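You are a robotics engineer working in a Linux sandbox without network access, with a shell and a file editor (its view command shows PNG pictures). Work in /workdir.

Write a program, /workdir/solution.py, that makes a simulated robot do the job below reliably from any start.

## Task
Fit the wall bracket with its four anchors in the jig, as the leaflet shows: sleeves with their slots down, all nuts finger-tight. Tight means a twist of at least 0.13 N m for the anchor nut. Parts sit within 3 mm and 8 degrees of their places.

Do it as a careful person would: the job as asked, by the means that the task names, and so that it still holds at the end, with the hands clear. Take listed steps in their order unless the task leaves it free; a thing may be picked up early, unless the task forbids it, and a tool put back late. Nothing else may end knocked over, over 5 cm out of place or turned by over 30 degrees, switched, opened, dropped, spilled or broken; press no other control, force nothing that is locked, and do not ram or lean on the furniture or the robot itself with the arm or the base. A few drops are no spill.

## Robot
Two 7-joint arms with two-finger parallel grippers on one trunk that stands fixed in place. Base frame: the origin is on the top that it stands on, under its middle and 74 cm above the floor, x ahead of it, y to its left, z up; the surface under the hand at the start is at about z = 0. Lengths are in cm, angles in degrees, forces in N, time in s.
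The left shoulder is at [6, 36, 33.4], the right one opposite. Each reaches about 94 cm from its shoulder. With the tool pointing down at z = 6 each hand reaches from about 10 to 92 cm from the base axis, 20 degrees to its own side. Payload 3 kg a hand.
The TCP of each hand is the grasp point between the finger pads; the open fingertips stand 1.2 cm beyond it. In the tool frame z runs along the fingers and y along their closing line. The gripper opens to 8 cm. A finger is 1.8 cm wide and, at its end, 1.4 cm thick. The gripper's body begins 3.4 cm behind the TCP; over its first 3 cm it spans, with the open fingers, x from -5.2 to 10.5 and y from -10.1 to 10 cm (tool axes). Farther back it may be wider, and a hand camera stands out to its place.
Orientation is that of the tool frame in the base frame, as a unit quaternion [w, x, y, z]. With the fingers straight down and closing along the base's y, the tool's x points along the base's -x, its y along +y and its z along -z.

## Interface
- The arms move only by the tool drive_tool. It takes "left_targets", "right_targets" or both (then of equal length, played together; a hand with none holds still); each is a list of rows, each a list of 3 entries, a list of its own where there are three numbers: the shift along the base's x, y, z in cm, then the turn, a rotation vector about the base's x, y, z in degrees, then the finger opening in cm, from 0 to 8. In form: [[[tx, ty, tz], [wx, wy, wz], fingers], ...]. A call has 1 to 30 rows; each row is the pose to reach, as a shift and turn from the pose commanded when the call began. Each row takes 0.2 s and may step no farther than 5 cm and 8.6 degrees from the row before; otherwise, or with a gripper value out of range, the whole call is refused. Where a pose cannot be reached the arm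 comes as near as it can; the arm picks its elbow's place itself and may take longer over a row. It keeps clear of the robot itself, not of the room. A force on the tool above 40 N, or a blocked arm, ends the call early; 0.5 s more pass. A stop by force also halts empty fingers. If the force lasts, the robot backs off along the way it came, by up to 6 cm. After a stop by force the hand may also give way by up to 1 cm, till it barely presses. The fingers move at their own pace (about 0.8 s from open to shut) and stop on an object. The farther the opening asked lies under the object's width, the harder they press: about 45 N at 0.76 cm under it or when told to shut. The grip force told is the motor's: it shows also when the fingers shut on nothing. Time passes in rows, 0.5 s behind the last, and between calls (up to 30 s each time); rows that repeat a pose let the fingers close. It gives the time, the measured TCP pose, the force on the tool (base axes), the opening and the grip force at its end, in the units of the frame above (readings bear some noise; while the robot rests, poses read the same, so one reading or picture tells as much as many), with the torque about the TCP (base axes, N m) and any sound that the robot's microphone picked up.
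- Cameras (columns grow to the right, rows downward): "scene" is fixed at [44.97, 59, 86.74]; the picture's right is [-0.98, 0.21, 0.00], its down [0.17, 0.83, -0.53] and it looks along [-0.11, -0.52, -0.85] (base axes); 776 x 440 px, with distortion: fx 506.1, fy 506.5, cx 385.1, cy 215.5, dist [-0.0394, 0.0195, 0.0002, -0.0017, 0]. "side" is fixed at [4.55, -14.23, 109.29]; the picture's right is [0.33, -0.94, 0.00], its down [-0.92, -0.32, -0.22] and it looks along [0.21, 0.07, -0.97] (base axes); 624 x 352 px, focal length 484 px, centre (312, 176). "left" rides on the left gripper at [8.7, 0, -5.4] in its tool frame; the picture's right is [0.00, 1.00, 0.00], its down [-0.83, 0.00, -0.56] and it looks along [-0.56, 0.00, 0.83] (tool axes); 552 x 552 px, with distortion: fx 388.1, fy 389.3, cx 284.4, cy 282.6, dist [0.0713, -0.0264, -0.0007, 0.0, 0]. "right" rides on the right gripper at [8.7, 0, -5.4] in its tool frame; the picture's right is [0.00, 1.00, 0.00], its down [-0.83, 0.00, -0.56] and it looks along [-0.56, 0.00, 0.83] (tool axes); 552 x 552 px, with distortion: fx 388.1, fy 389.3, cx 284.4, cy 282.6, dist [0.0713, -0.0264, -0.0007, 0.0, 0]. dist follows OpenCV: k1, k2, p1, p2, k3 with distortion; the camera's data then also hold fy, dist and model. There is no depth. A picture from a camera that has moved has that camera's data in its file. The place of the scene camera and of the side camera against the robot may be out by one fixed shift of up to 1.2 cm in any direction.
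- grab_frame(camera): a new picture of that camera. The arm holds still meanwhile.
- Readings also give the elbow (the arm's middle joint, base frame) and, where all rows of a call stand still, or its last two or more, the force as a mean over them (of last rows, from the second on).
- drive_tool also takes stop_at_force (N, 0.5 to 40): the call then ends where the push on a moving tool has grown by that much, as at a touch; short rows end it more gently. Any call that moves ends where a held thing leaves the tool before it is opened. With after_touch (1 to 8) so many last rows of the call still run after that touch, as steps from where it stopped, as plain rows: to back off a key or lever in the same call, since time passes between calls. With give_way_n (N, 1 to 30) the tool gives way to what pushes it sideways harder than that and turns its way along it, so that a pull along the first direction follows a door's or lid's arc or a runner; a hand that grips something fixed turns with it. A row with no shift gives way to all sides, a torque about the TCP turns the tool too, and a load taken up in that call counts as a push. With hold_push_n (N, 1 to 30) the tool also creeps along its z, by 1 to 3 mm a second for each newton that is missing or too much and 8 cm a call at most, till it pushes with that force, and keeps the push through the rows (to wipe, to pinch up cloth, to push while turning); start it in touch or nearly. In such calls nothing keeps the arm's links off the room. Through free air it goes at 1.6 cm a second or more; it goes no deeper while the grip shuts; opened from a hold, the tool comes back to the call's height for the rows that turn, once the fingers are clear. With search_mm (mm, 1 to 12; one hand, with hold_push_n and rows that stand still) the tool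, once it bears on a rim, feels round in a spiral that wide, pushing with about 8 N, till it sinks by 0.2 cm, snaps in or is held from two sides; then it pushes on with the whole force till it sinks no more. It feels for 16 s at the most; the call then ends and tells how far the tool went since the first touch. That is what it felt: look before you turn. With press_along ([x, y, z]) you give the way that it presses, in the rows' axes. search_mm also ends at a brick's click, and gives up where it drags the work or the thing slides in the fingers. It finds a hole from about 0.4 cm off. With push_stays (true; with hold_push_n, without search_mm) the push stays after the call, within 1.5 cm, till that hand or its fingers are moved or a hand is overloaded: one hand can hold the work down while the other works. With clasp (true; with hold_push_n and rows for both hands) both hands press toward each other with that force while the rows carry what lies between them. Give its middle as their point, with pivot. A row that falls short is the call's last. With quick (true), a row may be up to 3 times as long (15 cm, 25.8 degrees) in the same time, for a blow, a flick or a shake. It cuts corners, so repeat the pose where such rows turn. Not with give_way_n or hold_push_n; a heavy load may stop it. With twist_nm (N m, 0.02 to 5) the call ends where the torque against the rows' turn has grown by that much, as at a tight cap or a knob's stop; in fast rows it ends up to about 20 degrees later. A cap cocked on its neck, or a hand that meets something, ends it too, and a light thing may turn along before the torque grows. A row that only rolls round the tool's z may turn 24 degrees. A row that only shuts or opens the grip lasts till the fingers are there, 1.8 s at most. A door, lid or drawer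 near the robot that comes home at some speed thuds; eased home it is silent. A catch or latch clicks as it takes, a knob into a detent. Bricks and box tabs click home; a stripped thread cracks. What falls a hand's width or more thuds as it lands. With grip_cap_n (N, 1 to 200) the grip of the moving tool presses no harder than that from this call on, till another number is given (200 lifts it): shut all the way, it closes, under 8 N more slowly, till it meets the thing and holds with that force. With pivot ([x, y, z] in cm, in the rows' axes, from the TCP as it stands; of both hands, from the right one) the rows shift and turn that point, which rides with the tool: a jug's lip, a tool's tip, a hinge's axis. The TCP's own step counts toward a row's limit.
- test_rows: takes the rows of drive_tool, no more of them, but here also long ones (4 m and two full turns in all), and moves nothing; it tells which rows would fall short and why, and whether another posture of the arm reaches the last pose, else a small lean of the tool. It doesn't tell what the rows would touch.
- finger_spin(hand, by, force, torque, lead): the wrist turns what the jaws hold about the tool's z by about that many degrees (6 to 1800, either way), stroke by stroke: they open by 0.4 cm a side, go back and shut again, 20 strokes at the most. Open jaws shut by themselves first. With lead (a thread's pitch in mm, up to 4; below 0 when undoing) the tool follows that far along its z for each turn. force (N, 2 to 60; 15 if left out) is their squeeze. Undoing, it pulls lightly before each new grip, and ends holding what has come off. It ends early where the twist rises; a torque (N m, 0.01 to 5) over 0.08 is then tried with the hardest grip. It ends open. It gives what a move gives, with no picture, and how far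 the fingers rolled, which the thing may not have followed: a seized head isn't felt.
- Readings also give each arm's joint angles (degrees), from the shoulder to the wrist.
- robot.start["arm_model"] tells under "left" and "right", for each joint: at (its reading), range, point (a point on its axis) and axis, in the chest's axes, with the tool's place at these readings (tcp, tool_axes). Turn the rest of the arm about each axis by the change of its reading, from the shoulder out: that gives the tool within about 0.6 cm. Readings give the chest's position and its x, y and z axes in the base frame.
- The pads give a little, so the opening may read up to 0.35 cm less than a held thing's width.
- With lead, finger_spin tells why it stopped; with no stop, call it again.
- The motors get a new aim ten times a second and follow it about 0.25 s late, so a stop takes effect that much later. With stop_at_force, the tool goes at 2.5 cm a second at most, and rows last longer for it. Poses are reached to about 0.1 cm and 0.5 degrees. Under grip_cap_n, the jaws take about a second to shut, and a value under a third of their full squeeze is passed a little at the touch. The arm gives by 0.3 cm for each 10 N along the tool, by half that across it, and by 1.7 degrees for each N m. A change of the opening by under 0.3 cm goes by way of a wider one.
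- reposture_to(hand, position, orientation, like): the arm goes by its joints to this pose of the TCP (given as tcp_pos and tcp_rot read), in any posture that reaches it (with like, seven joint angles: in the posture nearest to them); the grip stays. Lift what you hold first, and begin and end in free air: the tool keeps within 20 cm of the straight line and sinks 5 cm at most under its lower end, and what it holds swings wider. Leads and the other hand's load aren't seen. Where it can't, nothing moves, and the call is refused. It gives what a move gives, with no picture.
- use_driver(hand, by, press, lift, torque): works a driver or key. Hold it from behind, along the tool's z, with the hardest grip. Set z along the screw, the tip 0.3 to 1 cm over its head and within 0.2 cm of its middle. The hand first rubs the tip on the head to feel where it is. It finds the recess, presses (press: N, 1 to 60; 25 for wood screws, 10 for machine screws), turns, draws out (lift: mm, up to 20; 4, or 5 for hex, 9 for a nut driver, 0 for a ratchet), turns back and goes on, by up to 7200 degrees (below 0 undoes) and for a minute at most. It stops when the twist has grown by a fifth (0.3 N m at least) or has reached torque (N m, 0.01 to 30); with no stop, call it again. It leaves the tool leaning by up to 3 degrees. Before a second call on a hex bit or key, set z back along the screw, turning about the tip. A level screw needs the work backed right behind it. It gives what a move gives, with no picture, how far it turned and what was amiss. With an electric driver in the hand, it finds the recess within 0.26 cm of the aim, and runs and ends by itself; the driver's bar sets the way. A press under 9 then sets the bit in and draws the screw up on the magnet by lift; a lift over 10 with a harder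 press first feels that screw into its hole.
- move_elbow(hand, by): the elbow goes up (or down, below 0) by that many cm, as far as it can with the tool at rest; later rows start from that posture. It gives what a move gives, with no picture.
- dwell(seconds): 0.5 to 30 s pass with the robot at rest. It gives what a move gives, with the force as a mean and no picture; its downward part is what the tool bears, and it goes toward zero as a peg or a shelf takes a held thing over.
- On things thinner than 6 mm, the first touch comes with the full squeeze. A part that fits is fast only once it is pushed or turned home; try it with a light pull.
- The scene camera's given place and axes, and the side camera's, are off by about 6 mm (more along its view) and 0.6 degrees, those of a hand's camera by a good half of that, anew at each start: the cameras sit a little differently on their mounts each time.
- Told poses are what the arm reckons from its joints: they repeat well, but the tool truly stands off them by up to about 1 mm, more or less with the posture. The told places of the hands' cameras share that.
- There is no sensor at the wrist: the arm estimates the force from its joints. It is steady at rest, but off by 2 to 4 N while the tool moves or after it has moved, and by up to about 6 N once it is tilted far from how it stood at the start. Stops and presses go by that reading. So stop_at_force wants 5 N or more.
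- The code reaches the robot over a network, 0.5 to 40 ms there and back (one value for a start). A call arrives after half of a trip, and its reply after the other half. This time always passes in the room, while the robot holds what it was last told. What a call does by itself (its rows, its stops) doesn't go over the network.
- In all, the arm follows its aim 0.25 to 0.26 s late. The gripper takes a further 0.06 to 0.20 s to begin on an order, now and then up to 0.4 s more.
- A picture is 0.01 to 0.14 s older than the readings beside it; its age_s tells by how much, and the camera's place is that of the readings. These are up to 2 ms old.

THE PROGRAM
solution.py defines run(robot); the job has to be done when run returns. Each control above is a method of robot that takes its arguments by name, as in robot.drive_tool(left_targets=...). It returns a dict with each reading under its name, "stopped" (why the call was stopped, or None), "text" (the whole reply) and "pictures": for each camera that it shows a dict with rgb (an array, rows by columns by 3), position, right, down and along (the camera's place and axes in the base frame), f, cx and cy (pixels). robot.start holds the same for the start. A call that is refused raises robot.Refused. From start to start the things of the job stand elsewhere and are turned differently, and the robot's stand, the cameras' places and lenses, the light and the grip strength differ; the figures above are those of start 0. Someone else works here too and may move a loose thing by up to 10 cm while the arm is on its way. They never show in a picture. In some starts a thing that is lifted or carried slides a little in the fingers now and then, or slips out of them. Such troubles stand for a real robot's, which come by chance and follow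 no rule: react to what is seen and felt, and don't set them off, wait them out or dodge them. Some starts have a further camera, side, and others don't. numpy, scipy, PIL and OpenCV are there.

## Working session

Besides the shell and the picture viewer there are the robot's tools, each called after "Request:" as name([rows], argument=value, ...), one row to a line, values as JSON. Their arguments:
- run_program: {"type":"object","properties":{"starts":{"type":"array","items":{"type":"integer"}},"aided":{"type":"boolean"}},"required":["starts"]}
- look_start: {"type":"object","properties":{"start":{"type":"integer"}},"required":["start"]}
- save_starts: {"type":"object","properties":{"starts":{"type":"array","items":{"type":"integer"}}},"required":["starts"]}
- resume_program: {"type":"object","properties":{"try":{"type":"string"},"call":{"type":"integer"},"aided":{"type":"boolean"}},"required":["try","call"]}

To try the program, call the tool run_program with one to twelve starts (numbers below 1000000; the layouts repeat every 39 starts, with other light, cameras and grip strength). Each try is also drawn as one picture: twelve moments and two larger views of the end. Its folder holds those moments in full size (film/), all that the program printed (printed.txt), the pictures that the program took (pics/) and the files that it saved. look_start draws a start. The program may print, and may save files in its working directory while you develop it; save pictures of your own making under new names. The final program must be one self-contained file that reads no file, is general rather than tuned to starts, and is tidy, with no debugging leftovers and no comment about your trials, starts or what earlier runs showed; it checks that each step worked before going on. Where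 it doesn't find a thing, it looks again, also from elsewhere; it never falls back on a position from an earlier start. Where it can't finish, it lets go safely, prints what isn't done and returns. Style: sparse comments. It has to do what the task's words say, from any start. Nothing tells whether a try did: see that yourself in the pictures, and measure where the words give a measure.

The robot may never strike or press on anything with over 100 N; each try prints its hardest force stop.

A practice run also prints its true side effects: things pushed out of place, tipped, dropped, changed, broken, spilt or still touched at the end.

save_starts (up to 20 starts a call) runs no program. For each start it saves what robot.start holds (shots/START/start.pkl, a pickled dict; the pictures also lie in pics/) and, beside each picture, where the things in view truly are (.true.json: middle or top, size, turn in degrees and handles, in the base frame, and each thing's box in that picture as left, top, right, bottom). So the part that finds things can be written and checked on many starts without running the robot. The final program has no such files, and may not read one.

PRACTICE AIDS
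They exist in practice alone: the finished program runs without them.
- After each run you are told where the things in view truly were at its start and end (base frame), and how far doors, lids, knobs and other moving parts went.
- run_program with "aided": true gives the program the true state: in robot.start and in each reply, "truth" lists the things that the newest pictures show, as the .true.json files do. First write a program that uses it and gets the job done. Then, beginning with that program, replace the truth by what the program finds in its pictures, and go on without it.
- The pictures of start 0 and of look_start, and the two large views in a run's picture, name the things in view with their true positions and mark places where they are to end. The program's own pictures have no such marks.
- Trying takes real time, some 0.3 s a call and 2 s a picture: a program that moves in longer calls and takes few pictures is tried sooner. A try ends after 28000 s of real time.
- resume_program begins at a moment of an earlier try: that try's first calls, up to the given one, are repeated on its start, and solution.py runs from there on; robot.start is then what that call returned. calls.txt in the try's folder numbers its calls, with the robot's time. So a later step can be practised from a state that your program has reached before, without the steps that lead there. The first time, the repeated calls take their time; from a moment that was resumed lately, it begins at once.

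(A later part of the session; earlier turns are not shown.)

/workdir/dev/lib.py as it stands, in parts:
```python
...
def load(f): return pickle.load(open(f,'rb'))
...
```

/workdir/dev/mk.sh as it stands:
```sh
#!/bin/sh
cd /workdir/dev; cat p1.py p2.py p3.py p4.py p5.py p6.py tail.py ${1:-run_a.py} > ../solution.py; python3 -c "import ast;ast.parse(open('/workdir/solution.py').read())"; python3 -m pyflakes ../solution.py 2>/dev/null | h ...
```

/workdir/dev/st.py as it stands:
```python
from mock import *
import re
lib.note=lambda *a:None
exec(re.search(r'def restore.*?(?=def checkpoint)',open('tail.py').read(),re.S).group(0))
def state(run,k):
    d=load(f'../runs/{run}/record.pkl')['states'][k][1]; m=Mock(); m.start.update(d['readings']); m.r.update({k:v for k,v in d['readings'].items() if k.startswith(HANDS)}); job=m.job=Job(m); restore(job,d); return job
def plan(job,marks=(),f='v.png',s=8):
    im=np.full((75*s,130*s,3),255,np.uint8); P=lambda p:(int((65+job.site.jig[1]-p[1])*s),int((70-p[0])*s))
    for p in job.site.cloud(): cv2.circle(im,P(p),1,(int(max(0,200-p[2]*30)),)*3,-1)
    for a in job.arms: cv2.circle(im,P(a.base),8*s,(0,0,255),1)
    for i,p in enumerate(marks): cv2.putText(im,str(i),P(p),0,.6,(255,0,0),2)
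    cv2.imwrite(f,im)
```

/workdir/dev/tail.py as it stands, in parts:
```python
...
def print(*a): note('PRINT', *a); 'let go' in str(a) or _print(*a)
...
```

Request:
run_program(starts=[665,669,673,678,684,687,693,700], aided=true)

```text
start 665: the program ran to its end; ended at 2002 s after 1301 calls; force stops 0; side effects: none; picture: runs/029_start665/film.png
truly, at the start (base frame, cm): wall bracket middle [39.9, -21.5, 2.3], turned -94.0 degrees; anchor bolt middle [18.1, 22.7, 5.9], turned -96.0 degrees; slotted sleeve middle [28.9, 10.5, 3.0], turned -85.0 degrees; anchor washer middle [30.1, -21.3, 2.1], turned -92.0 degrees; anchor bolt middle [17.2, 17.7, 5.9], turned -79.0 degrees; slotted sleeve middle [22.7, 38.3, 3.0], turned 61.0 degrees; anchor washer middle [29.9, -26.3, 2.1], turned -92.0 degrees; anchor bolt middle [16.4, 12.8, 5.9], turned -112.0 degrees; slotted sleeve middle [32.5, -5.8, 4.2], turned -48.0 degrees; anchor washer middle [29.7, -31.3, 2.1], turned -92.0 degrees; anchor bolt middle [15.5, 7.9, 5.9], turned -67.0 degrees; slotted sleeve middle [37.6, 9.0, 3.0], turned -51.0 degrees; anchor washer middle [29.5, -36.3, 2.1], turned -92.0 degrees; anchor nut middle [19.5, -14.1, 0.5], turned -160.0 degrees; anchor nut middle [31.6, 5.0, 1.7], turned -3.0 degrees; anchor nut middle [33.2, 0.5, 1.7], turned 168.0 degrees
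truly, at the end (base frame, cm): wall bracket middle [32.0, -2.0, 11.1], turned -90.0 degrees; anchor bolt middle [28.8, -7.2, 5.9], turned 30.0 degrees; slotted sleeve middle [35.2, 3.2, 5.8], turned -63.0 degrees; anchor washer middle [35.3, -7.1, 9.3], turned -73.0 degrees; anchor bolt middle [28.8, 3.2, 5.9], turned -89.0 degrees; slotted sleeve middle [28.9, 3.1, 5.8], turned 103.0 degrees; anchor washer middle [35.2, 3.3, 9.3], turned -72.0 degrees; anchor bolt middle [35.2, 3.3, 5.9], turned -150.0 degrees; slotted sleeve middle [28.8, -7.2, 5.8], turned 176.0 degrees; anchor washer middle [28.8, 3.1, 9.3], turned -12.0 degrees; anchor bolt middle [35.2, -7.2, 5.9], turned -90.0 degrees; slotted sleeve middle [35.3, -7.1, 5.8], turned -55.0 degrees; anchor washer middle [29.3, -12.4, 0.1], turned -170.0 degrees; anchor nut middle [19.5, -14.1, 0.5], turned -160.0 degrees; anchor nut middle [36.0, 44.1, 0.5], turned -7.0 degrees; anchor nut middle [52.0, 44.0, 0.5], turned -88.0 degrees
Trying again: no hand can get at a bolt
Trying again: a bolt is no longer where it was
Trying again: the fingers did not get hold of a washer
Trying again: no hand can get at a washer
Trying again: no hand can get at a washer
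Trying again: no hand can get at a washer
Trying again: no hand can get at a washer
END 'stuck' 12

start 669: the program ran to its end; ended at 1688 s after 1135 calls; force stops 0; side effects: none; picture: runs/029_start669/film.png
truly, at the start (base frame, cm): wall bracket middle [50.0, -20.2, 2.3], turned 82.0 degrees; anchor bolt middle [23.1, 42.7, 5.9], turned -80.0 degrees; slotted sleeve middle [41.5, 12.7, 3.0], turned 155.0 degrees; anchor washer middle [12.8, -7.5, 2.1], turned -59.0 degrees; anchor bolt middle [23.7, 37.8, 5.9], turned -63.0 degrees; slotted sleeve middle [40.5, 49.6, 3.0], turned -72.0 degrees; anchor washer middle [15.4, -11.8, 2.1], turned -59.0 degrees; anchor bolt middle [24.2, 32.8, 5.9], turned -96.0 degrees; slotted sleeve middle [38.4, 43.3, 4.2], turned -143.0 degrees; anchor washer middle [18.1, -16.0, 2.1], turned -59.0 degrees; anchor bolt middle [24.8, 27.8, 5.9], turned -51.0 degrees; slotted sleeve middle [23.2, 3.6, 3.0], turned -101.0 degrees; anchor washer middle [20.7, -20.3, 2.1], turned -59.0 degrees; anchor nut middle [33.9, -12.6, 0.5], turned 83.0 degrees; anchor nut middle [41.2, -7.9, 0.5], turned -75.0 degrees; anchor nut middle [39.5, -17.3, 0.5], turned -114.0 degrees
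truly, at the end (base frame, cm): wall bracket middle [32.0, 7.9, 11.1], turned 89.0 degrees; anchor bolt middle [28.8, 2.8, 5.9], turned -31.0 degrees; slotted sleeve middle [28.9, 13.2, 5.8], turned 124.0 degrees; anchor washer middle [28.9, 2.8, 9.3], turned 2.0 degrees; anchor bolt middle [28.8, 13.2, 5.9], turned -30.0 degrees; slotted sleeve middle [35.2, 13.2, 5.8], turned -99.0 degrees; anchor washer middle [35.2, 2.7, 9.3], turned -39.0 degrees; anchor bolt middle [35.2, 2.8, 5.9], turned 146.0 degrees; slotted sleeve middle [28.9, 2.8, 5.8], turned -58.0 degrees; anchor washer middle [28.9, 13.1, 9.3], turned 1.0 degrees; anchor bolt middle [35.2, 13.2, 5.9], turned -97.0 degrees; slotted sleeve middle [35.2, 2.8, 5.8], turned -125.0 degrees; anchor washer middle [35.2, 13.2, 9.3], turned -54.0 degrees; anchor nut middle [35.2, 13.2, 10.0], turned -115.0 degrees; anchor nut middle [41.2, -7.9, 0.5], turned -75.0 degrees; anchor nut middle [39.5, -17.3, 0.5], turned -114.0 degrees
Trying again: a nut is no longer where it was
Trying again: a sleeve slipped out of the fingers
Trying again: a sleeve slipped out of the fingers
END 'enough' 15

start 673: the program ran to its end; ended at 1802 s after 1207 calls; force stops 0; side effects: wb washer3 on the floor; picture: runs/029_start673/film.png
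truly, at the start (base frame, cm): wall bracket middle [42.5, -8.4, 2.3], turned -178.0 degrees; anchor bolt middle [18.8, 26.1, 5.9], turned -121.0 degrees; slotted sleeve middle [37.4, 41.6, 0.8], turned 82.0 degrees; anchor washer middle [22.5, -7.4, 2.1], turned -104.0 degrees; anchor bolt middle [15.9, 22.0, 5.9], turned -104.0 degrees; slotted sleeve middle [28.9, 13.3, 4.2], turned 171.0 degrees; anchor washer middle [21.3, -12.2, 2.1], turned -104.0 degrees; anchor bolt middle [13.1, 17.9, 5.9], turned -137.0 degrees; slotted sleeve middle [40.6, 32.3, 3.0], turned -124.0 degrees; anchor washer middle [20.1, -17.1, 2.1], turned -104.0 degrees; anchor bolt middle [10.2, 13.8, 5.9], turned -92.0 degrees; slotted sleeve middle [33.1, 11.0, 4.2], turned 0.0 degrees; anchor washer middle [18.9, -21.9, 2.1], turned -104.0 degrees; anchor nut middle [43.8, -24.0, 0.5], turned 156.0 degrees; anchor nut middle [31.4, 4.8, 1.7], turned -41.0 degrees; anchor nut middle [54.1, -19.6, 0.5], turned 81.0 degrees
truly, at the end (base frame, cm): wall bracket middle [32.1, 8.0, 11.1], turned -89.0 degrees; anchor bolt middle [28.8, 2.7, 5.9], turned -90.0 degrees; slotted sleeve middle [28.9, 2.8, 5.8], turned 53.0 degrees; anchor washer middle [35.2, 13.2, 9.3], turned -123.0 degrees; anchor bolt middle [35.2, 2.8, 5.9], turned -149.0 degrees; slotted sleeve middle [35.2, 2.9, 5.8], turned 129.0 degrees; anchor washer middle [35.3, 2.9, 9.3], turned -62.0 degrees; anchor bolt middle [35.2, 13.2, 5.9], turned -150.0 degrees; slotted sleeve middle [28.7, 13.2, 5.8], turned -83.0 degrees; anchor washer middle [28.8, 13.2, 9.3], turned -103.0 degrees; anchor bolt middle [28.8, 13.2, 5.9], turned -90.0 degrees; slotted sleeve middle [35.2, 13.2, 5.8], turned -82.0 degrees; anchor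 washer middle [-79.7, 5.4, -72.7], turned -1.0 degrees; anchor nut middle [43.8, -24.0, 0.5], turned 156.0 degrees; anchor nut middle [34.0, -19.9, 0.5], turned -81.0 degrees; anchor nut middle [54.1, -19.6, 0.5], turned 81.0 degrees
Trying again: a nut is no longer where it was
Trying again: a sleeve slipped out of the fingers
Trying again: the fingers met something on the way to a sleeve
Trying again: a washer was not found
Trying again: a washer was not found
Trying again: a washer was not found
Trying again: a washer was not found
Trying again: a washer was not found
Trying again: a washer was not found
END 'stuck' 12

start 678: the program ran to its end; ended at 1817 s after 1211 calls; force stops 0; side effects: none; picture: runs/029_start678/film.png
truly, at the start (base frame, cm): wall bracket middle [41.9, -7.4, 2.3], turned -167.0 degrees; anchor bolt middle [27.7, 48.4, 5.9], turned -94.0 degrees; slotted sleeve middle [17.7, 51.8, 3.0], turned -72.0 degrees; anchor washer middle [29.3, -1.0, 2.1], turned -88.0 degrees; anchor bolt middle [27.0, 43.5, 5.9], turned -77.0 degrees; slotted sleeve middle [15.3, 43.0, 3.0], turned 64.0 degrees; anchor washer middle [29.5, -6.0, 2.1], turned -88.0 degrees; anchor bolt middle [26.3, 38.5, 5.9], turned -110.0 degrees; slotted sleeve middle [41.8, 55.3, 3.0], turned -112.0 degrees; anchor washer middle [29.7, -11.0, 2.1], turned -88.0 degrees; anchor bolt middle [25.6, 33.6, 5.9], turned -65.0 degrees; slotted sleeve middle [26.7, 60.5, 3.0], turned -32.0 degrees; anchor washer middle [29.8, -16.0, 2.1], turned -88.0 degrees; anchor nut middle [16.9, 6.4, 0.5], turned -83.0 degrees; anchor nut middle [26.1, 21.5, 1.7], turned -153.0 degrees; anchor nut middle [33.6, 20.8, 1.7], turned 40.0 degrees
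truly, at the end (base frame, cm): wall bracket middle [32.0, 17.9, 11.1], turned -90.0 degrees; anchor bolt middle [28.8, 12.8, 5.9], turned 149.0 degrees; slotted sleeve middle [28.9, 12.7, 5.8], turned 102.0 degrees; anchor washer middle [35.3, 23.2, 9.3], turned -68.0 degrees; anchor bolt middle [35.2, 23.2, 5.9], turned -97.0 degrees; slotted sleeve middle [28.8, 23.2, 5.8], turned -36.0 degrees; anchor washer middle [28.9, 23.1, 9.3], turned -63.0 degrees; anchor bolt middle [35.2, 12.8, 5.9], turned -97.0 degrees; slotted sleeve middle [35.2, 23.2, 5.8], turned 138.0 degrees; anchor washer middle [35.2, 12.8, 9.3], turned -88.0 degrees; anchor bolt middle [28.8, 23.2, 5.9], turned -91.0 degrees; slotted sleeve middle [35.2, 12.8, 5.8], turned 124.0 degrees; anchor washer middle [28.9, 12.8, 9.3], turned -87.0 degrees; anchor nut middle [10.3, 9.1, 0.5], turned -93.0 degrees; anchor nut middle [35.2, 23.2, 10.0], turned 64.0 degrees; anchor nut middle [35.2, 12.8, 10.0], turned -56.0 degrees
Trying again: a nut is no longer where it was
END 'enough' 15

start 684: the program ran to its end; ended at 1524 s after 1047 calls; force stops 0; side effects: none; picture: runs/029_start684/film.png
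truly, at the start (base frame, cm): wall bracket middle [41.7, -33.8, 2.3], turned 117.0 degrees; anchor bolt middle [19.7, 25.3, 5.9], turned -115.0 degrees; slotted sleeve middle [27.5, 5.7, 4.2], turned -56.0 degrees; anchor washer middle [22.9, -16.1, 2.1], turned -74.0 degrees; anchor bolt middle [17.3, 20.9, 5.9], turned -98.0 degrees; slotted sleeve middle [30.9, -5.3, 4.2], turned 114.0 degrees; anchor washer middle [24.3, -20.9, 2.1], turned -74.0 degrees; anchor bolt middle [14.8, 16.6, 5.9], turned -131.0 degrees; slotted sleeve middle [41.3, 15.2, 3.0], turned 26.0 degrees; anchor washer middle [25.7, -25.7, 2.1], turned -74.0 degrees; anchor bolt middle [12.4, 12.2, 5.9], turned -86.0 degrees; slotted sleeve middle [46.5, 9.0, 3.0], turned 87.0 degrees; anchor washer middle [27.1, -30.5, 2.1], turned -74.0 degrees; anchor nut middle [47.8, -2.9, 0.5], turned -138.0 degrees; anchor nut middle [16.9, 0.8, 0.5], turned -171.0 degrees; anchor nut middle [34.4, -1.0, 1.7], turned -121.0 degrees
truly, at the end (base frame, cm): wall bracket middle [31.9, -1.9, 11.1], turned 90.0 degrees; anchor bolt middle [28.8, 3.2, 5.9], turned -150.0 degrees; slotted sleeve middle [28.7, -7.2, 5.8], turned -101.0 degrees; anchor washer middle [35.3, -7.2, 9.3], turned -54.0 degrees; anchor bolt middle [35.2, 3.2, 5.9], turned -150.0 degrees; slotted sleeve middle [28.9, 3.1, 5.8], turned 97.0 degrees; anchor washer middle [30.3, -19.9, 1.3], turned 50.0 degrees; anchor bolt middle [28.8, -7.2, 5.9], turned 30.0 degrees; slotted sleeve middle [35.2, -7.2, 5.8], turned -35.0 degrees; anchor washer middle [35.2, 3.1, 9.3], turned -78.0 degrees; anchor bolt middle [35.2, -7.2, 5.9], turned -91.0 degrees; slotted sleeve middle [35.2, 3.1, 5.8], turned 124.0 degrees; anchor washer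 middle [28.8, 3.1, 9.3], turned -35.0 degrees; anchor nut middle [47.8, -2.9, 0.5], turned -138.0 degrees; anchor nut middle [16.9, 0.8, 0.5], turned -171.0 degrees; anchor nut middle [45.9, -12.0, 0.5], turned -30.0 degrees
Trying again: a bolt slipped out of the fingers
Trying again: a washer was not found
Trying again: a washer was not found
Trying again: a washer was not found
Trying again: a washer was not found
Trying again: a washer was not found
Trying again: a washer was not found
END 'stuck' 12

start 687: the program ran to its end; ended at 1590 s after 1038 calls; force stops 5, the hardest at 54 N; side effects: none; picture: runs/029_start687/film.png
truly, at the start (base frame, cm): wall bracket middle [56.0, -11.8, 2.3], turned -144.0 degrees; anchor bolt middle [26.1, 51.8, 5.9], turned -82.0 degrees; slotted sleeve middle [20.2, 55.7, 3.0], turned -98.0 degrees; anchor washer middle [30.9, -5.1, 2.1], turned -96.0 degrees; anchor bolt middle [26.4, 46.8, 5.9], turned -65.0 degrees; slotted sleeve middle [19.2, 37.9, 3.0], turned -35.0 degrees; anchor washer middle [30.4, -10.1, 2.1], turned -96.0 degrees; anchor bolt middle [26.7, 41.8, 5.9], turned -98.0 degrees; slotted sleeve middle [42.6, 30.0, 3.0], turned -112.0 degrees; anchor washer middle [29.9, -15.1, 2.1], turned -96.0 degrees; anchor bolt middle [27.0, 36.8, 5.9], turned -53.0 degrees; slotted sleeve middle [39.2, 45.1, 4.2], turned 113.0 degrees; anchor washer middle [29.4, -20.0, 2.1], turned -96.0 degrees; anchor nut middle [45.4, 12.8, 0.5], turned -35.0 degrees; anchor nut middle [23.8, 1.9, 0.5], turned 118.0 degrees; anchor nut middle [39.3, 2.4, 0.5], turned 40.0 degrees
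truly, at the end (base frame, cm): wall bracket middle [55.9, -12.9, 2.3], turned -151.0 degrees; anchor bolt middle [29.0, 25.6, 5.7], turned -154.0 degrees; slotted sleeve middle [20.2, 55.7, 3.0], turned -98.0 degrees; anchor bolt middle [24.7, 14.2, 2.0], turned -174.0 degrees; slotted sleeve middle [40.1, -18.1, 0.8], turned -1.0 degrees; anchor washer middle [21.1, -8.0, 1.3], turned -70.0 degrees; anchor bolt middle [33.1, 16.1, 2.5], turned -156.0 degrees; slotted sleeve middle [35.3, 24.9, 5.8], turned -150.0 degrees; anchor washer middle [23.0, -12.6, 1.8], turned -68.0 degrees; anchor bolt middle [35.3, 24.8, 5.9], turned -89.0 degrees; slotted sleeve middle [42.9, -3.3, 2.2], turned 46.0 degrees; anchor washer middle [24.5, -17.1, 2.1], turned -61.0 degrees; anchor nut middle [37.9, -10.0, 0.5], turned -31.0 degrees; anchor nut middle [23.1, -3.4, 0.5], turned 133.0 degrees; anchor nut middle [29.6, -5.4, 0.5], turned 13.0 degrees; anchor nut middle [35.8, -7.4, 0.5], turned 73.0 degrees
Trying again: a nut is no longer where it was
Trying again: a bolt slipped out of the fingers
Trying again: a bolt slipped out of the fingers
Trying again: a bolt slipped out of the fingers
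Trying again: the fingers did not get hold of a bolt
Trying again: a sleeve slipped out of the fingers
Trying again: the fingers met something on the way to a sleeve
Trying again: a sleeve did not go into its place
Trying again: the arm met something
Trying again: the arm met something
Trying again: a sleeve slipped out of the fingers
Trying again: a bolt was not found
END 'stuck' 0

start 693: the program ran to its end; ended at 2118 s after 1228 calls; force stops 0; side effects: none; picture: runs/029_start693/film.png
truly, at the start (base frame, cm): wall bracket middle [42.3, -25.7, 2.3], turned 4.0 degrees; anchor bolt middle [15.3, 14.3, 5.9], turned -92.0 degrees; slotted sleeve middle [34.5, 1.2, 3.0], turned -161.0 degrees; anchor washer middle [23.4, -31.9, 2.1], turned -84.0 degrees; anchor bolt middle [14.7, 9.3, 5.9], turned -75.0 degrees; slotted sleeve middle [30.1, -14.2, 4.2], turned -114.0 degrees; anchor washer middle [23.9, -36.9, 2.1], turned -84.0 degrees; anchor bolt middle [14.2, 4.3, 5.9], turned -108.0 degrees; slotted sleeve middle [30.9, 7.6, 3.0], turned -105.0 degrees; anchor washer middle [24.4, -41.9, 2.1], turned -84.0 degrees; anchor bolt middle [13.7, -0.6, 5.9], turned -63.0 degrees; slotted sleeve middle [46.8, 6.9, 3.0], turned 33.0 degrees; anchor washer middle [24.9, -46.8, 2.1], turned -84.0 degrees; anchor nut middle [44.6, -42.0, 0.5], turned 91.0 degrees; anchor nut middle [16.2, -25.2, 0.5], turned 120.0 degrees; anchor nut middle [40.2, -39.6, 0.5], turned 31.0 degrees
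truly, at the end (base frame, cm): wall bracket middle [42.3, -25.7, 2.3], turned 4.0 degrees; anchor bolt middle [28.8, -17.2, 5.9], turned -91.0 degrees; slotted sleeve middle [45.3, 24.0, 0.8], turned -178.0 degrees; anchor washer middle [23.4, -31.9, 2.1], turned -84.0 degrees; anchor bolt middle [35.2, -17.2, 5.9], turned -91.0 degrees; slotted sleeve middle [38.8, 31.3, 0.8], turned -150.0 degrees; anchor washer middle [23.9, -36.9, 2.1], turned -84.0 degrees; anchor bolt middle [35.2, -6.8, 5.9], turned -150.0 degrees; slotted sleeve middle [35.1, -6.8, 5.8], turned -165.0 degrees; anchor washer middle [24.4, -41.9, 2.1], turned -84.0 degrees; anchor bolt middle [28.8, -6.8, 5.9], turned -31.0 degrees; slotted sleeve middle [35.2, -17.2, 5.8], turned 74.0 degrees; anchor washer middle [24.9, -46.8, 2.1], turned -84.0 degrees; anchor nut middle [44.6, -42.0, 0.5], turned 91.0 degrees; anchor nut middle [22.1, 6.0, 0.5], turned 29.0 degrees; anchor nut middle [40.2, -39.6, 0.5], turned 31.0 degrees
Trying again: a bolt slipped out of the fingers
Trying again: a bolt slipped out of the fingers
Trying again: a sleeve slipped out of the fingers
Trying again: a sleeve slipped out of the fingers
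Trying again: a sleeve is no longer where it was
Trying again: a sleeve is no longer where it was
Trying again: a sleeve is no longer where it was
Trying again: a sleeve is no longer where it was
Trying again: a sleeve is no longer where it was
Trying again: a sleeve is no longer where it was
END 'stuck' 6

start 700: the program ran to its end; ended at 2250 s after 1453 calls; force stops 0; side effects: none; picture: runs/029_start700/film.png
truly, at the start (base frame, cm): wall bracket middle [51.3, -29.9, 2.3], turned 164.0 degrees; anchor bolt middle [24.7, 30.4, 5.9], turned -117.0 degrees; slotted sleeve middle [28.3, 38.6, 3.0], turned -171.0 degrees; anchor washer middle [29.1, -20.0, 2.1], turned -90.0 degrees; anchor bolt middle [22.1, 26.1, 5.9], turned -100.0 degrees; slotted sleeve middle [39.3, 38.7, 0.8], turned -171.0 degrees; anchor washer middle [29.1, -25.0, 2.1], turned -90.0 degrees; anchor bolt middle [19.5, 21.9, 5.9], turned -133.0 degrees; slotted sleeve middle [48.1, -5.1, 3.0], turned -99.0 degrees; anchor washer middle [29.1, -30.0, 2.1], turned -90.0 degrees; anchor bolt middle [16.9, 17.6, 5.9], turned -88.0 degrees; slotted sleeve middle [27.2, -12.7, 3.0], turned 87.0 degrees; anchor washer middle [29.1, -35.0, 2.1], turned -90.0 degrees; anchor nut middle [30.0, 0.3, 1.7], turned 101.0 degrees; anchor nut middle [35.2, -32.1, 0.5], turned -62.0 degrees; anchor nut middle [17.8, -16.5, 0.5], turned 128.0 degrees
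truly, at the end (base frame, cm): wall bracket middle [32.1, -2.1, 11.1], turned -91.0 degrees; anchor bolt middle [28.8, 3.1, 5.9], turned -150.0 degrees; slotted sleeve middle [35.2, -7.2, 5.8], turned -137.0 degrees; anchor washer middle [28.9, 3.1, 9.3], turned 94.0 degrees; anchor bolt middle [35.2, -7.2, 5.9], turned -157.0 degrees; slotted sleeve middle [28.8, -7.3, 5.8], turned -124.0 degrees; anchor washer middle [35.2, -7.2, 9.3], turned -175.0 degrees; anchor bolt middle [35.2, 3.2, 5.9], turned -157.0 degrees; slotted sleeve middle [35.2, 3.2, 5.8], turned -165.0 degrees; anchor washer middle [35.2, 3.2, 9.3], turned -110.0 degrees; anchor bolt middle [28.8, -7.2, 5.9], turned -31.0 degrees; slotted sleeve middle [28.9, 3.1, 5.8], turned 146.0 degrees; anchor washer middle [28.8, -7.2, 9.3], turned 172.0 degrees; anchor nut middle [35.2, 3.2, 10.0], turned 124.0 degrees; anchor nut middle [35.2, -32.1, 0.5], turned -62.0 degrees; anchor nut middle [35.2, -7.2, 10.0], turned -135.0 degrees
Trying again: a bolt slipped out of the fingers
Trying again: a bolt slipped out of the fingers
Trying again: a sleeve is no longer where it was
Trying again: a sleeve slipped out of the fingers
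Trying again: a sleeve is no longer where it was
Trying again: a washer slipped out of the fingers
END 'enough' 15
```

```bash
cd /workdir/runs/029_start687; grep -n "^DROP\|^LANDED\|^PRINT\|doubtful\|relocated\|^set aside\|in fingers\|lowered\|^pick\|CHECKPOINT\|REFUSED\|stopped\|seated?" log.txt | cut -c1-190 | tail -n +60 | head -90
```

```text
444:  seated? bolt 2 [ 0.28 -0.31 -0.02] 0.12 0.0 -0.0
445:  seated? bolt 3 [ 0.23  0.16 -0.02] 0.21 0.2 0.0
480:CHECKPOINT 11 advance bolt call 344 clock 510.5
482:pick left <bolt [26.19 51.77  5.79] y-0 t0 s0.57> yaw 36 pitch 20 cost 1.72 [-37.93 -30.13   0.33 164.44  -0.44  65.68  -1.41]
495:  call left drive_tool 530.1 [26.14 51.78 21.52] 0.0 29.2 [0.1, 2.4, 1.3] [-44.8 -30.7   7.7 164.6   3.3  66.   -4.9] #353 787s ['stopped in row 7 (left hand): the held thing left the to
496:PRINT Trying again: a bolt slipped out of the fingers
509:  seated? bolt 0 [-0.08 -0.09  0.06] 0.63 0.2 0.0
510:  seated? bolt 1 [-0.03  0.08  0.09] 0.57 0.3 0.1
511:  seated? bolt 2 [0.14 0.32 0.  ] 0.1 0.2 -0.0
512:  seated? bolt 3 [-0.09 -0.17 -0.01] 0.0 0.2 -0.0
547:CHECKPOINT 12 advance bolt call 393 clock 578.4
549:pick right <bolt [26.42 46.73  5.76] y-0 t0 s0.60> yaw -252 pitch -20 cost 2.03 [ 72.76  60.73   3.05  45.91  10.02  57.08 -38.39]
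563:  call right drive_tool 601.5 [26.24 46.86 21.47] 0.0 29.5 [-0.5, 2.2, -1.3] [ 73.1  61.8   2.9  44.   10.1  57.9 -38.4] #403 891s ['stopped in row 7 (right hand): the held thing left th
564:PRINT Trying again: a bolt slipped out of the fingers
577:  seated? bolt 0 [-0.03 -0.12  0.06] 0.44 0.3 0.0
578:  seated? bolt 1 [-0.01  0.09  0.13] 0.54 0.1 0.0
579:  seated? bolt 2 [ 0.24 -0.34 -0.01] 0.12 0.3 -0.1
580:  seated? bolt 3 [ 0.23  0.13 -0.03] 0.22 0.1 -0.0
615:CHECKPOINT 13 advance bolt call 443 clock 648.6
617:pick left <bolt [26.24 51.54  5.78] y0 t0 s0.63> yaw 36 pitch 20 cost 1.73 [-37.45 -30.36   0.25 164.61  -0.33  65.74  -1.06]
637:  in fingers bolt [ -0.01  -0.02  -0.01  -0.01  -0.06 -24.22] 0.46 grid [  0.08   0.    -0.05   0.     0.   -20.  ] 0.5
642:  in fingers bolt [ 0.01  0.01 -0.01 -0.05 -0.02 -2.19] 0.47 grid [ 0.08  0.   -0.05  0.    0.    0.  ] 0.49
646:  call left drive_tool 687.6 [29.05 23.17  9.67] 1.12 37.7 [0.3, 2.8, 1.7] [ 33.   -6.   -4.4 166.9   0.5  39.4   0.7] #463 1026s ["stopped in row 13 (left hand): the force on the tool c
647:  lowered bolt 2 short -0.06 off [0.11 0.01]
648:CHECKPOINT 14 bolt 2 call 463 clock 687.6
664:  seated? bolt 2 [ 0.08 -0.02 -0.02] 0.7 0.2 0.1
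666:CHECKPOINT 15 advance bolt call 470 clock 694.8
668:pick left <bolt [26.44 46.79  5.77] y0 t0 s0.59> yaw 36 pitch 30 cost 2.08 [-28.7  -26.93  -1.54 162.29   2.45  74.49   4.84]
684:DROP bolt 3 lift <bolt [26.49 46.79 16.16] y0 t0 s0.00>
687:PRINT Trying again: let go
700:  seated? bolt 0 [-0.09 -0.1   0.06] 0.63 0.2 0.0
701:  seated? bolt 1 [-0.02  0.04  0.04] 0.59 0.2 0.0
702:  seated? bolt 2 [ 0.06 -0.09  0.02] 0.74 0.1 0.1
703:  seated? bolt 3 [-0.1  -0.21 -0.02] 0.0 0.1 0.0
756:  doubtful <bolt [36.21 46.72  0.66] y-82 t92 s0.64>
758:  relocated <bolt [36.19 46.71  0.66] y-82 t92 s0.62>
760:LANDED bolt [36.1, 46.7, 0.8] y -173.0 t 92 found <bolt [36.19 46.71  0.66] y-82 t92 s0.62> off 0.16
761:CHECKPOINT 16 advance bolt call 531 clock 789.6
763:pick left <bolt [36.19 46.71  0.66] y-82 t92 s0.62> yaw -264 pitch 19 cost 45.14 [-16.54 -12.79 -14.11 163.36  22.58  39.43  47.27]
777:PRINT Trying again: the fingers did not get hold of a bolt
792:  seated? bolt 0 [-0.11 -0.13  0.11] 0.61 0.2 0.0
793:  seated? bolt 1 [-0.06  0.09  0.13] 0.59 0.2 0.1
794:  seated? bolt 2 [ 0.08 -0.1   0.13] 0.73 0.2 0.1
795:  seated? bolt 3 [ 0.22 -0.13  0.  ] -0.0 0.1 -0.0
848:  doubtful <bolt [36.27 46.69  0.71] y-82 t93 s0.65>
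850:  relocated <bolt [36.24 46.69  0.75] y-82 t93 s0.63>
852:LANDED bolt [36.2, 46.7, 0.8] y -174.0 t 92 found <bolt [36.24 46.69  0.75] y-82 t93 s0.63> off 0.06
853:CHECKPOINT 17 advance bolt call 590 clock 893.8
855:pick left <bolt [36.24 46.69  0.75] y-82 t93 s0.63> yaw -262 pitch 25 cost 13.36 [-16.86 -11.55 -15.37 161.85  29.18  43.72  42.37]
873:  in fingers bolt [ 0.11  0.01  0.34 -0.13 -2.14  0.01] 0.19 grid [ 0.17  0.    0.18  0.   -3.   10.  ] 0.17
874:  in fingers bolt [ 0.26  0.01  0.17 -0.17 -6.3  10.02] 0.2 grid [ 0.24  0.    0.08  0.   -4.   10.  ] 0.19
875:set aside bolt [36.08 60.88  2.34] pitch 28
880:  call left drive_tool 928.4 [36.06 60.95  2.13] 1.04 38.0 [1.4, 2.8, 0.1] [-36.4  22.5   2.1 143.3 -47.3  37.  -20.7] #607 1348s ["stopped in row 10 (left hand): the force on the tool c
884:CHECKPOINT 18 advance bolt call 609 clock 931.2
886:pick left <bolt [34.07 62.11  0.8 ] y150 t92 s0.00> yaw -210 pitch 42 cost 0.99 [-50.88  -2.69 -11.26 155.88  61.37  48.93  36.66]
904:  in fingers bolt [ 0.03 -0.01 -0.06 -0.02 -0.73  0.67] 0.41 grid [-0.1  0.  -0.   0.   1.5  0. ] 0.38
905:set aside bolt [46.55 -6.78  8.51] pitch -50
911:  call left drive_tool 966.1 [46.57 -6.73  8.49] 1.09 38.2 [3.5, 2.9, 0.4] [  47.1   60.8    4.2   61.   -11.   107.7 -187.7] #627 1395s ["stopped in row 9 (left hand): the force on the 
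915:CHECKPOINT 19 advance bolt call 629 clock 968.7
917:pick left <bolt [46.1  -5.92  4.7 ] y121 t0 s0.00> yaw -240 pitch 0 cost 0.21 [  46.27   13.5    -0.01  119.24    0.     47.26 -193.73]
937:  in fingers bolt [-0.08 -0.01  0.08  0.15 -0.23  1.44] 0.44 grid [-0.06 -0.06  0.08  0.    0.    0.  ] 0.42
945:  call left drive_tool 996.0 [28.83 12.76  9.88] 1.12 38.1 [-0.2, 1.6, 1.5] [  45.1   -4.3    0.4  169.6   -0.3   14.2 -166.7] #649 1432s ["stopped in row 13 (left hand): the force on th
946:  lowered bolt 3 short -0.1 off [-0.11  0.03]
947:CHECKPOINT 20 bolt 3 call 649 clock 996.0
955:  seated? bolt 3 [ 0.02 -0.03 -0.01] 0.72 0.1 0.0
957:CHECKPOINT 21 advance sleeve call 652 clock 998.5
959:pick right <sleeve [18.32  6.09  2.88] y0 t0 s0.72> yaw 48 pitch 0 cost 0.62 [ 73.68  -3.68   0.   148.55  -0.01  35.13  25.68]
979:  call right reposture_to 1030.0 [33.82 22.34 21.8 ] 0.0 30.0 [0.4, 0.4, -0.2] [ 64.7  23.9  -0.2 102.8  -0.1  54.   16.3] #668 1467s ['heard: thud', 'stopped (right hand): the held thin
980:PRINT Trying again: a sleeve slipped out of the fingers
996:  seated? bolt 0 [-0.1  -0.14  0.17] 0.47 0.4 -0.0
997:  seated? bolt 1 [-0.04  0.11  0.18] 0.58 0.4 0.1
998:  seated? bolt 2 [ 0.11 -0.14  0.2 ] 0.61 0.2 0.0
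999:  seated? bolt 3 [0.12 0.15 0.25] 0.56 0.3 -0.0
1042:  doubtful <sleeve [22.91  9.19  0.67] y-69 t90 s0.57>
1044:  relocated <sleeve [22.92  9.2   0.69] y-70 t91 s0.60>
1046:CHECKPOINT 22 advance sleeve call 714 clock 1094.0
1048:pick left <sleeve [22.92  9.2   0.69] y-70 t91 s0.60> yaw -70 pitch 42 cost 3.36 [ 59.15   8.44   2.43 138.13  -6.14  75.23  -4.53]
1061:  call left drive_tool 1109.8 [23.85  7.34  2.26] 2.3 0.1 [2.6, 4.0, -0.2] [ 56.9  27.2   2.8 135.6  -6.7  59.3  -1. ] #723 1566s ["stopped in row 3 (left hand): the force on the tool c
1062:PRINT Trying again: the fingers met something on the way to a sleeve
1077:  seated? bolt 0 [-0.11 -0.12  0.1 ] 0.63 0.3 -0.0
1078:  seated? bolt 1 [-0.02  0.06  0.06] 0.6 0.2 -0.0
1079:  seated? bolt 2 [ 0.07 -0.07  0.04] 0.74 0.2 0.1
1080:  seated? bolt 3 [0.09 0.01 0.04] 0.66 0.2 0.1
1123:  doubtful <sleeve [23.16  9.33  0.82] y115 t90 s0.54>
1125:  relocated <sleeve [23.17  9.36  0.82] y-65 t90 s0.60>
1133:  doubtful <nut [23.89  2.06  0.7 ] y-2 t8 s0.73>
1134:  relocated <nut [23.95  2.06  0.49] y-5 t0 s0.71>
1136:CHECKPOINT 23 advance sleeve call 774 clock 1191.7
1138:pick right <sleeve [23.17  9.36  0.82] y-65 t90 s0.60> yaw 25 pitch 0 cost 6.74 [ 69.27   8.25  -0.   140.48  -0.01  31.27  44.22]
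1154:  in fingers sleeve [ 0.09 -0.   -0.06  0.17 -0.01 -0.  ] 0.58 grid [ 0.12  0.   -0.08  0.    0.    0.  ] 0.56
```

View /workdir/runs/029_start687/film.png

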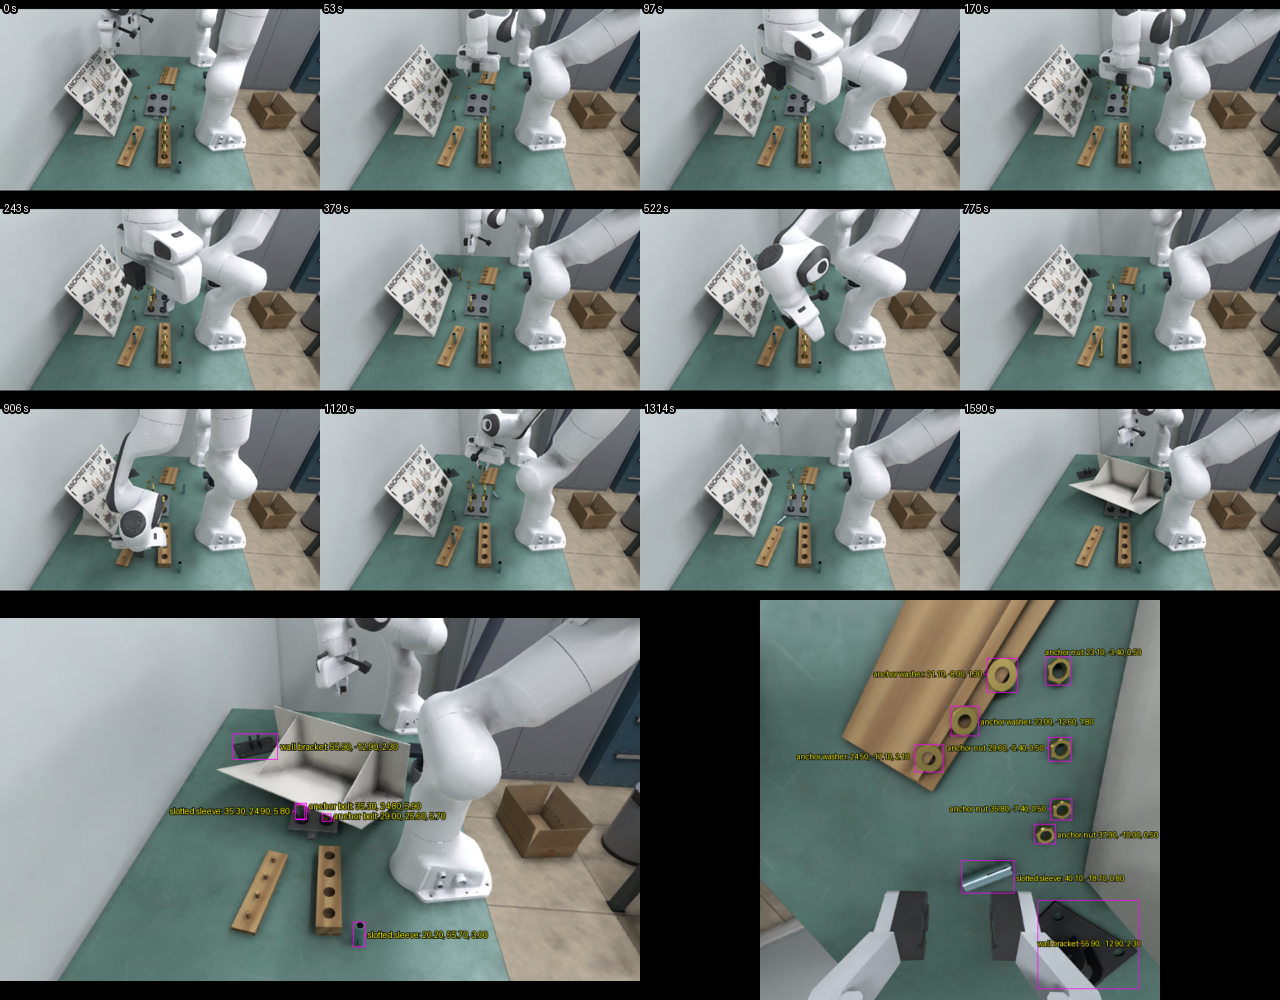

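```bash
cd /workdir/runs/029_start687; grep -n "^DROP\|^LANDED\|^PRINT\|^set aside\|in fingers\|lowered\|^pick\|CHECKPOINT\|REFUSED\|stopped\|heard" log.txt | awk -F: '$1>1150' | cut -c1-230 | head -50; grep -n "^survey" log.txt | cut -c1-50
```

```text
1154:  in fingers sleeve [ 0.09 -0.   -0.06  0.17 -0.01 -0.  ] 0.58 grid [ 0.12  0.   -0.08  0.    0.    0.  ] 0.56
1155:set aside sleeve [ 40.23 -17.96   1.28] pitch 0
1160:  call right drive_tool 1212.0 [ 40.29 -18.01   1.37] 5.99 38.0 [0.8, -1.8, 2.7] [ 27.7  21.3   0.  154.9   0.1   4.   27.8] #789 1712s ["stopped in row 8 (right hand): the force on the tool changed by as much as was asked; t
1164:CHECKPOINT 24 advance sleeve call 791 clock 1215.0
1166:pick right <sleeve [42.73 29.99  3.02] y0 t0 s0.61> yaw -264 pitch 0 cost 0.37 [ 60.91  47.02  -0.    69.99  -0.    62.98 -35.09]
1186:  in fingers sleeve [-0.01  0.02  0.04 -0.14 -0.05  0.  ] 0.79 grid [-0.06  0.    0.08  0.    0.    0.  ] 0.71
1194:  lowered sleeve 0 short -0.04 off [0.02 0.05]
1195:CHECKPOINT 25 sleeve 0 call 810 clock 1240.3
1204:CHECKPOINT 26 advance sleeve call 813 clock 1242.6
1206:pick left <sleeve [39.82 45.1   4.23] y-0 t0 s0.64> yaw -252 pitch 0 cost 0.99 [-15.04 -18.4   -0.02 164.32  -0.01  34.07  92.95]
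1229:DROP sleeve 1 travel <sleeve [37.31 28.24 15.87] y-100 t0 s0.00>
1230:  call left drive_tool 1271.9 [37.33 28.25 18.17] 2.58 0.0 [-0.6, 1.6, -0.4] [ 23.9 -24.4 -12.  168.9  -9.   35.2  28.2] #832 1781s ['heard: thud']
1232:PRINT Trying again: let go
1306:LANDED sleeve [40.1, -18.1, 0.8] y -1.0 t 90 found <sleeve [ 40.43 -18.12   0.62] y-95 t91 s0.59> off 0.37
1307:LANDED sleeve [38.9, 30.8, 0.8] y -32.0 t 90 found <sleeve [39.06 30.85  0.73] y58 t89 s0.60> off 0.18
1308:CHECKPOINT 27 advance sleeve call 884 clock 1354.6
1310:pick left <sleeve [39.06 30.85  0.73] y58 t89 s0.60> yaw -122 pitch -12 cost 3.94 [  11.72  -11.26   -7.48  163.11   16.13   34.8  -131.74]
1330:  in fingers sleeve [ 0.16 -0.01  0.02  0.02 -1.03 -0.  ] 0.47 grid [ 0.09  0.    0.04  0.   -1.5   0.  ] 0.36
1331:set aside sleeve [52.09 50.8   1.47] pitch -12
1336:  call left drive_tool 1390.9 [52.12 50.83  1.51] 1.51 38.0 [-0.6, 2.9, 2.8] [ -24.6   28.9    5.7  134.    22.    23.  -130.3] #903 1918s ["stopped in row 7 (left hand): the force on the tool changed by as much as was asked;
1340:CHECKPOINT 28 advance sleeve call 905 clock 1394.3
1342:pick left <sleeve [52.11 50.06  0.8 ] y90 t90 s0.00> yaw 90 pitch 42 cost 1.28 [-29.31  19.36  -1.6  123.56  38.93  67.59  33.74]
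1352:CHECKPOINT 29 advance sleeve call 911 clock 1402.2
1354:pick left <sleeve [52.8  49.94  0.83] y90 t90 s0.37> yaw -270 pitch 42 cost 1.0 [-29.22  19.96  -1.23 122.7   39.26  67.42  34.41]
1361:CHECKPOINT 30 advance sleeve call 914 clock 1403.4
1363:pick left <sleeve [53.65 49.94  0.82] y89 t90 s0.53> yaw 89 pitch 42 cost 0.8 [-28.92  21.26  -1.04 120.6   38.63  68.28  34.65]
1378:  call left reposture_to 1416.5 [49.97 27.94 21.72] 1.51 37.7 [-0.1, 2.0, 1.4] [  6.9  -7.6   3.5 146.7   0.9  39.3 -31.2] #925 1943s ['stops so far: 1, the hardest at 44 N', 'stopped (left hand): the force on the tool passed
1383:  in fingers sleeve [-0.01  0.03  0.09 -0.12 -0.46  0.  ] 0.1 grid [-0.4   0.   -0.19  0.   -7.5   0.  ] 0.21
1389:  call left drive_tool 1425.7 [36.13 12.82 15.43] 1.54 37.9 [0.8, 2.4, 0.9] [  30.8   14.3   -3.3  130.1   21.1   80.8 -164.9] #931 1958s ['stops so far: 1, the hardest at 44 N', "stopped in row 8 (left hand): the force on th
1390:  lowered sleeve 1 short 6.34 off [ 0.09 -0.02]
1394:  in fingers sleeve [-0.02  0.01  0.2  -0.07 -0.92  0.  ] 0.1 grid [-0.4   0.   -0.19  0.   -7.5   0.  ] 0.23
1403:  call left drive_tool 1434.1 [36.1  12.76 15.21] 1.54 37.8 [0.6, 1.1, 0.4] [  30.4   14.6   -2.6  130.    20.8   80.7 -164.4] #939 1968s ['stops so far: 1, the hardest at 44 N', "stopped in row 10 (left hand): the force on t
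1404:  lowered sleeve 1 short 6.12 off [ 0.06 -0.08]
1408:  in fingers sleeve [-0.02  0.02  0.19 -0.06 -1.08  0.  ] 0.14 grid [-0.4   0.   -0.19  0.   -7.5   0.  ] 0.29
1417:  call left drive_tool 1443.2 [35.97 12.84 14.85] 1.54 37.9 [0.2, 1.3, -0.4] [  29.7   14.8   -1.9  130.3   20.7   80.  -164.6] #947 1979s ['stops so far: 1, the hardest at 44 N', "stopped in row 11 (left hand): the force on 
1418:  lowered sleeve 1 short 5.76 off [0.06 0.  ]
1422:  in fingers sleeve [-0.03  0.01  0.28 -0.09 -1.71  0.  ] 0.19 grid [-0.11  0.   -0.32  0.   -9.    0.  ] 0.3
1428:  call left drive_tool 1449.5 [36.21 12.83 14.82] 1.54 38.2 [0.9, 1.2, 0.8] [  28.9   15.1   -1.2  129.9   20.5   80.1 -164.7] #952 1991s ['stops so far: 1, the hardest at 44 N', "stopped in row 12 (left hand): the force on t
1429:  lowered sleeve 1 short 5.73 off [ 0.04 -0.01]
1433:  in fingers sleeve [-0.03  0.01  0.27 -0.07 -1.7   0.  ] 0.17 grid [-0.4   0.   -0.19  0.   -7.5   0.  ] 0.31
1442:  call left drive_tool 1458.9 [36.27 12.57 14.21] 1.54 37.8 [4.1, 1.0, 6.7] [  27.9   15.9   -0.3  129.9   21.2   79.  -165. ] #960 2005s ['stops so far: 1, the hardest at 44 N', "stopped in row 13 (left hand): the force on t
1443:  lowered sleeve 1 short 5.12 off [ 0.23 -0.15]
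1447:  in fingers sleeve [-0.18  0.01 -0.2  -0.01 -7.82  0.  ] 0.52 grid [-0.11  0.   -0.32  0.   -9.    0.  ] 0.55
1452:  call left drive_tool 1465.6 [36.02 12.85 14.21] 1.54 37.7 [1.0, 1.9, -0.4] [  28.2   11.2    1.   135.    19.1   71.4 -163.5] #965 2016s ['stops so far: 1, the hardest at 44 N', "stopped in row 13 (left hand): the force on 
1453:  lowered sleeve 1 short 5.28 off [ 0.01 -0.11]
1455:PRINT Trying again: a sleeve did not go into its place
1459:  in fingers sleeve [-0.    0.    0.2  -0.16 -1.52  0.  ] 0.62 grid [ 0.05  0.    0.16  0.   -3.    0.  ] 0.6
1460:set aside sleeve [46.55 -6.74  5.13] pitch -39
1463:  call left drive_tool 1472.4 [46.63 -6.91 20.29] 1.51 38.0 [2.4, 2.1, -1.2] [  45.6   40.7    4.8   76.4   -9.1  101.2 -188.6] #971 2026s ['stops so far: 2, the hardest at 44 N', 'stopped in row 2 (left hand): the force on t
1464:PRINT Trying again: the arm met something
74:survey [60.17 21.04  0.    0.  ] {'washers': ar
215:survey [60.17 21.04  0.    0.  ] {'washers': a
276:survey [60.17 21.04  0.    0.  ] {'washers': a
479:survey [60.17 21.04  0.    0.  ] {'washers': a
546:survey [60.17 21.04  0.    0.  ] {'washers': a
614:survey [60.17 21.04  0.    0.  ] {'washers': a
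759:survey [60.17 21.04  0.    0.  ] {'washers': a
851:survey [60.17 21.04  0.    0.  ] {'washers': a
1045:survey [60.17 21.04  0.    0.  ] {'washers': 
1135:survey [60.17 21.04  0.    0.  ] {'washers': 
1305:survey [60.17 21.04  0.    0.  ] {'washers': 
1580:survey [60.17 21.04  0.    0.  ] {'washers': 
```

```bash
cd /workdir/runs/029_start687; sed -n 1363,1382p log.txt | cut -c1-330; cd ../../dev; ./mk.sh; cat > e9.py <<'E'
from st import *
job=state('029_start687',30); site=job.site; print(site.leaflet, site.loose)
import pickle
R=load('../runs/029_start687/record.pkl'); print([(k,p['call']) for k,p in enumerate(R['pics']) if 912<p['call']<935])
E
python3 e9.py; ls ../runs/029_start687/pics | grep "^9[0-9][0-9]_.*png" | tr '\n' ' '
```

```text
pick left <sleeve [53.65 49.94  0.82] y89 t90 s0.53> yaw 89 pitch 42 cost 0.8 [-28.92  21.26  -1.04 120.6   38.63  68.28  34.65]
  call left drive_tool 1404.5 [53.76 52.06 14.46] 3.02 0.1 [-1.6, 1.2, 1.2] [-28.1  21.4  -1.7 120.4  38.6  68.4  34.6] #915 1930s 
  test every row is in reach
    TRUTH sleeve [53.7, 49.9, 0.8] y180 t90
  call left grab_frame None [53.76 52.06 14.46] 3.02 0.1 [-1.6, 1.2, 1.2] [-28.1  21.4  -1.7 120.4  38.6  68.4  34.6] #917 1931s 
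  seen <sleeve [53.96 49.95  0.85] y89 t90 s0.58> [0.3  0.01 0.04]
  call left drive_tool 1406.2 [54.01 52.08  4.88] 3.02 0.1 [-1.5, 2.1, 0.7] [-28.4  33.9  -0.7 117.2  42.1  61.2  28.3] #918 1932s 
    TRUTH sleeve [53.7, 49.9, 0.8] y180 t90
  call left grab_frame None [54.01 52.08  4.88] 3.02 0.1 [-1.5, 2.1, 0.7] [-28.4  33.9  -0.7 117.2  42.1  61.2  28.3] #919 1933s 
  seen <sleeve [53.74 49.92  0.84] y93 t91 s0.51> [ 0.08 -0.02  0.02]
  call left drive_tool 1408.1 [53.59 51.97  2.19] 3.02 0.1 [-1.4, 1.9, 1.4] [-28.6  36.3  -0.2 118.4  46.   56.8  27.4] #920 1935s 
  call left drive_tool 1409.6 [53.59 52.02  1.69] 3.02 0.1 [-0.3, 1.5, 2.0] [-28.7  36.9  -0.1 118.2  46.5  56.2  27.1] #921 1936s 
  call left drive_tool 1410.7 [53.59 52.02  1.7 ] 1.51 37.6 [-0.2, 1.4, 2.4] [-28.7  36.9  -0.1 118.2  46.5  56.2  27.2] #922 1937s 
  call left drive_tool 1412.7 [53.68 51.96 14.52] 1.51 37.9 [0.5, 1.6, 1.7] [-27.9  20.1  -2.2 122.6  41.6  66.   36.1] #923 1939s 
  call left drive_tool 1413.5 [53.6  52.06 18.06] 1.51 38.1 [0.6, 1.4, 1.0] [-27.8  16.1  -2.7 122.6  40.2  69.2  38.6] #924 1940s 
  call left reposture_to 1416.5 [49.97 27.94 21.72] 1.51 37.7 [-0.1, 2.0, 1.4] [  6.9  -7.6   3.5 146.7   0.9  39.3 -31.2] #925 1943s ['stops so far: 1, the hardest at 44 N', 'stopped (left hand): the force on the tool passed its limit at 44 N (the readings are from after the stop); the commanded pose is now the measured one']
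  call left reposture_to 1420.4 [36.39 12.49 24.56] 1.54 38.2 [1.0, 2.9, 0.4] [  33.    -1.2   -3.1  132.4   15.7   83.  -163.8] #926 1949s ['stops so far: 1, the hardest at 44 N']
  call left drive_tool 1421.5 [35.97 12.88 18.29] 1.54 37.7 [-0.8, 3.3, 0.4] [  31.2   10.7   -3.8  130.1   20.6   84.2 -163.5] #927 1951s ['stops so far: 1, the hardest at 44 N']
    TRUTH bolt [33.7, 13.9, 5.9] y-148 t26 sleeve [34.7, 12.8, 16.4] y-104 t12
  call left grab_frame None [35.97 12.88 18.29] 1.54 37.7 [-0.8, 3.3, 0.4] [  31.2   10.7   -3.8  130.1   20.6   84.2 -163.5] #928 1952s 
[60.17 21.04  0.    0.  ] [<bracket [ 56.12 -11.84   2.15] y125 t0 s0.54>, <sleeve [20.36 55.7   3.  ] y-0 t0 s0.78>, <sleeve [ 40.43 -18.12   0.62] y-95 t91 s0.59>, <washer [ 29.64 -20.15   2.09] y0 t0 s0.74>, <nut [40.16 -3.93  0.42] y-2 t0 s0.74>, <nut [39.41  2.37  0.35] y40 t0 s0.74>, <washer [ 30.07 -15.06   2.08] y0 t0 s0.73>, <nut [ 38.1  -10.01   0.5 ] y26 t0 s0.73>, <washer [ 30.53 -10.09   2.04] y0 t0 s0.72>, <nut [23.92  1.92  0.38] y1 t0 s0.67>, <washer [30.98 -5.13  2.05] y0 t0 s0.65>, <sleeve [53.65 49.94  0.82] y89 t90 s0.53>]
[(290, 913), (291, 917), (292, 919), (293, 928), (294, 933)]
901_left.png 903_left.png 905_left.png 907_left.png 909_left.png 911_left.png 913_left.png 915_left.png 920_right.png 923_right.png 925_right.png 927_right.png 929_right.png 931_right.png 933_right.png 935_right.png 937_right.png 939_right.png 941_right.png 943_right.png 950_left.png 952_left.png 958_left.png 970_left.png 973_left.png 977_left.png 979_left.png 988_left.png 993_left.png 
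```

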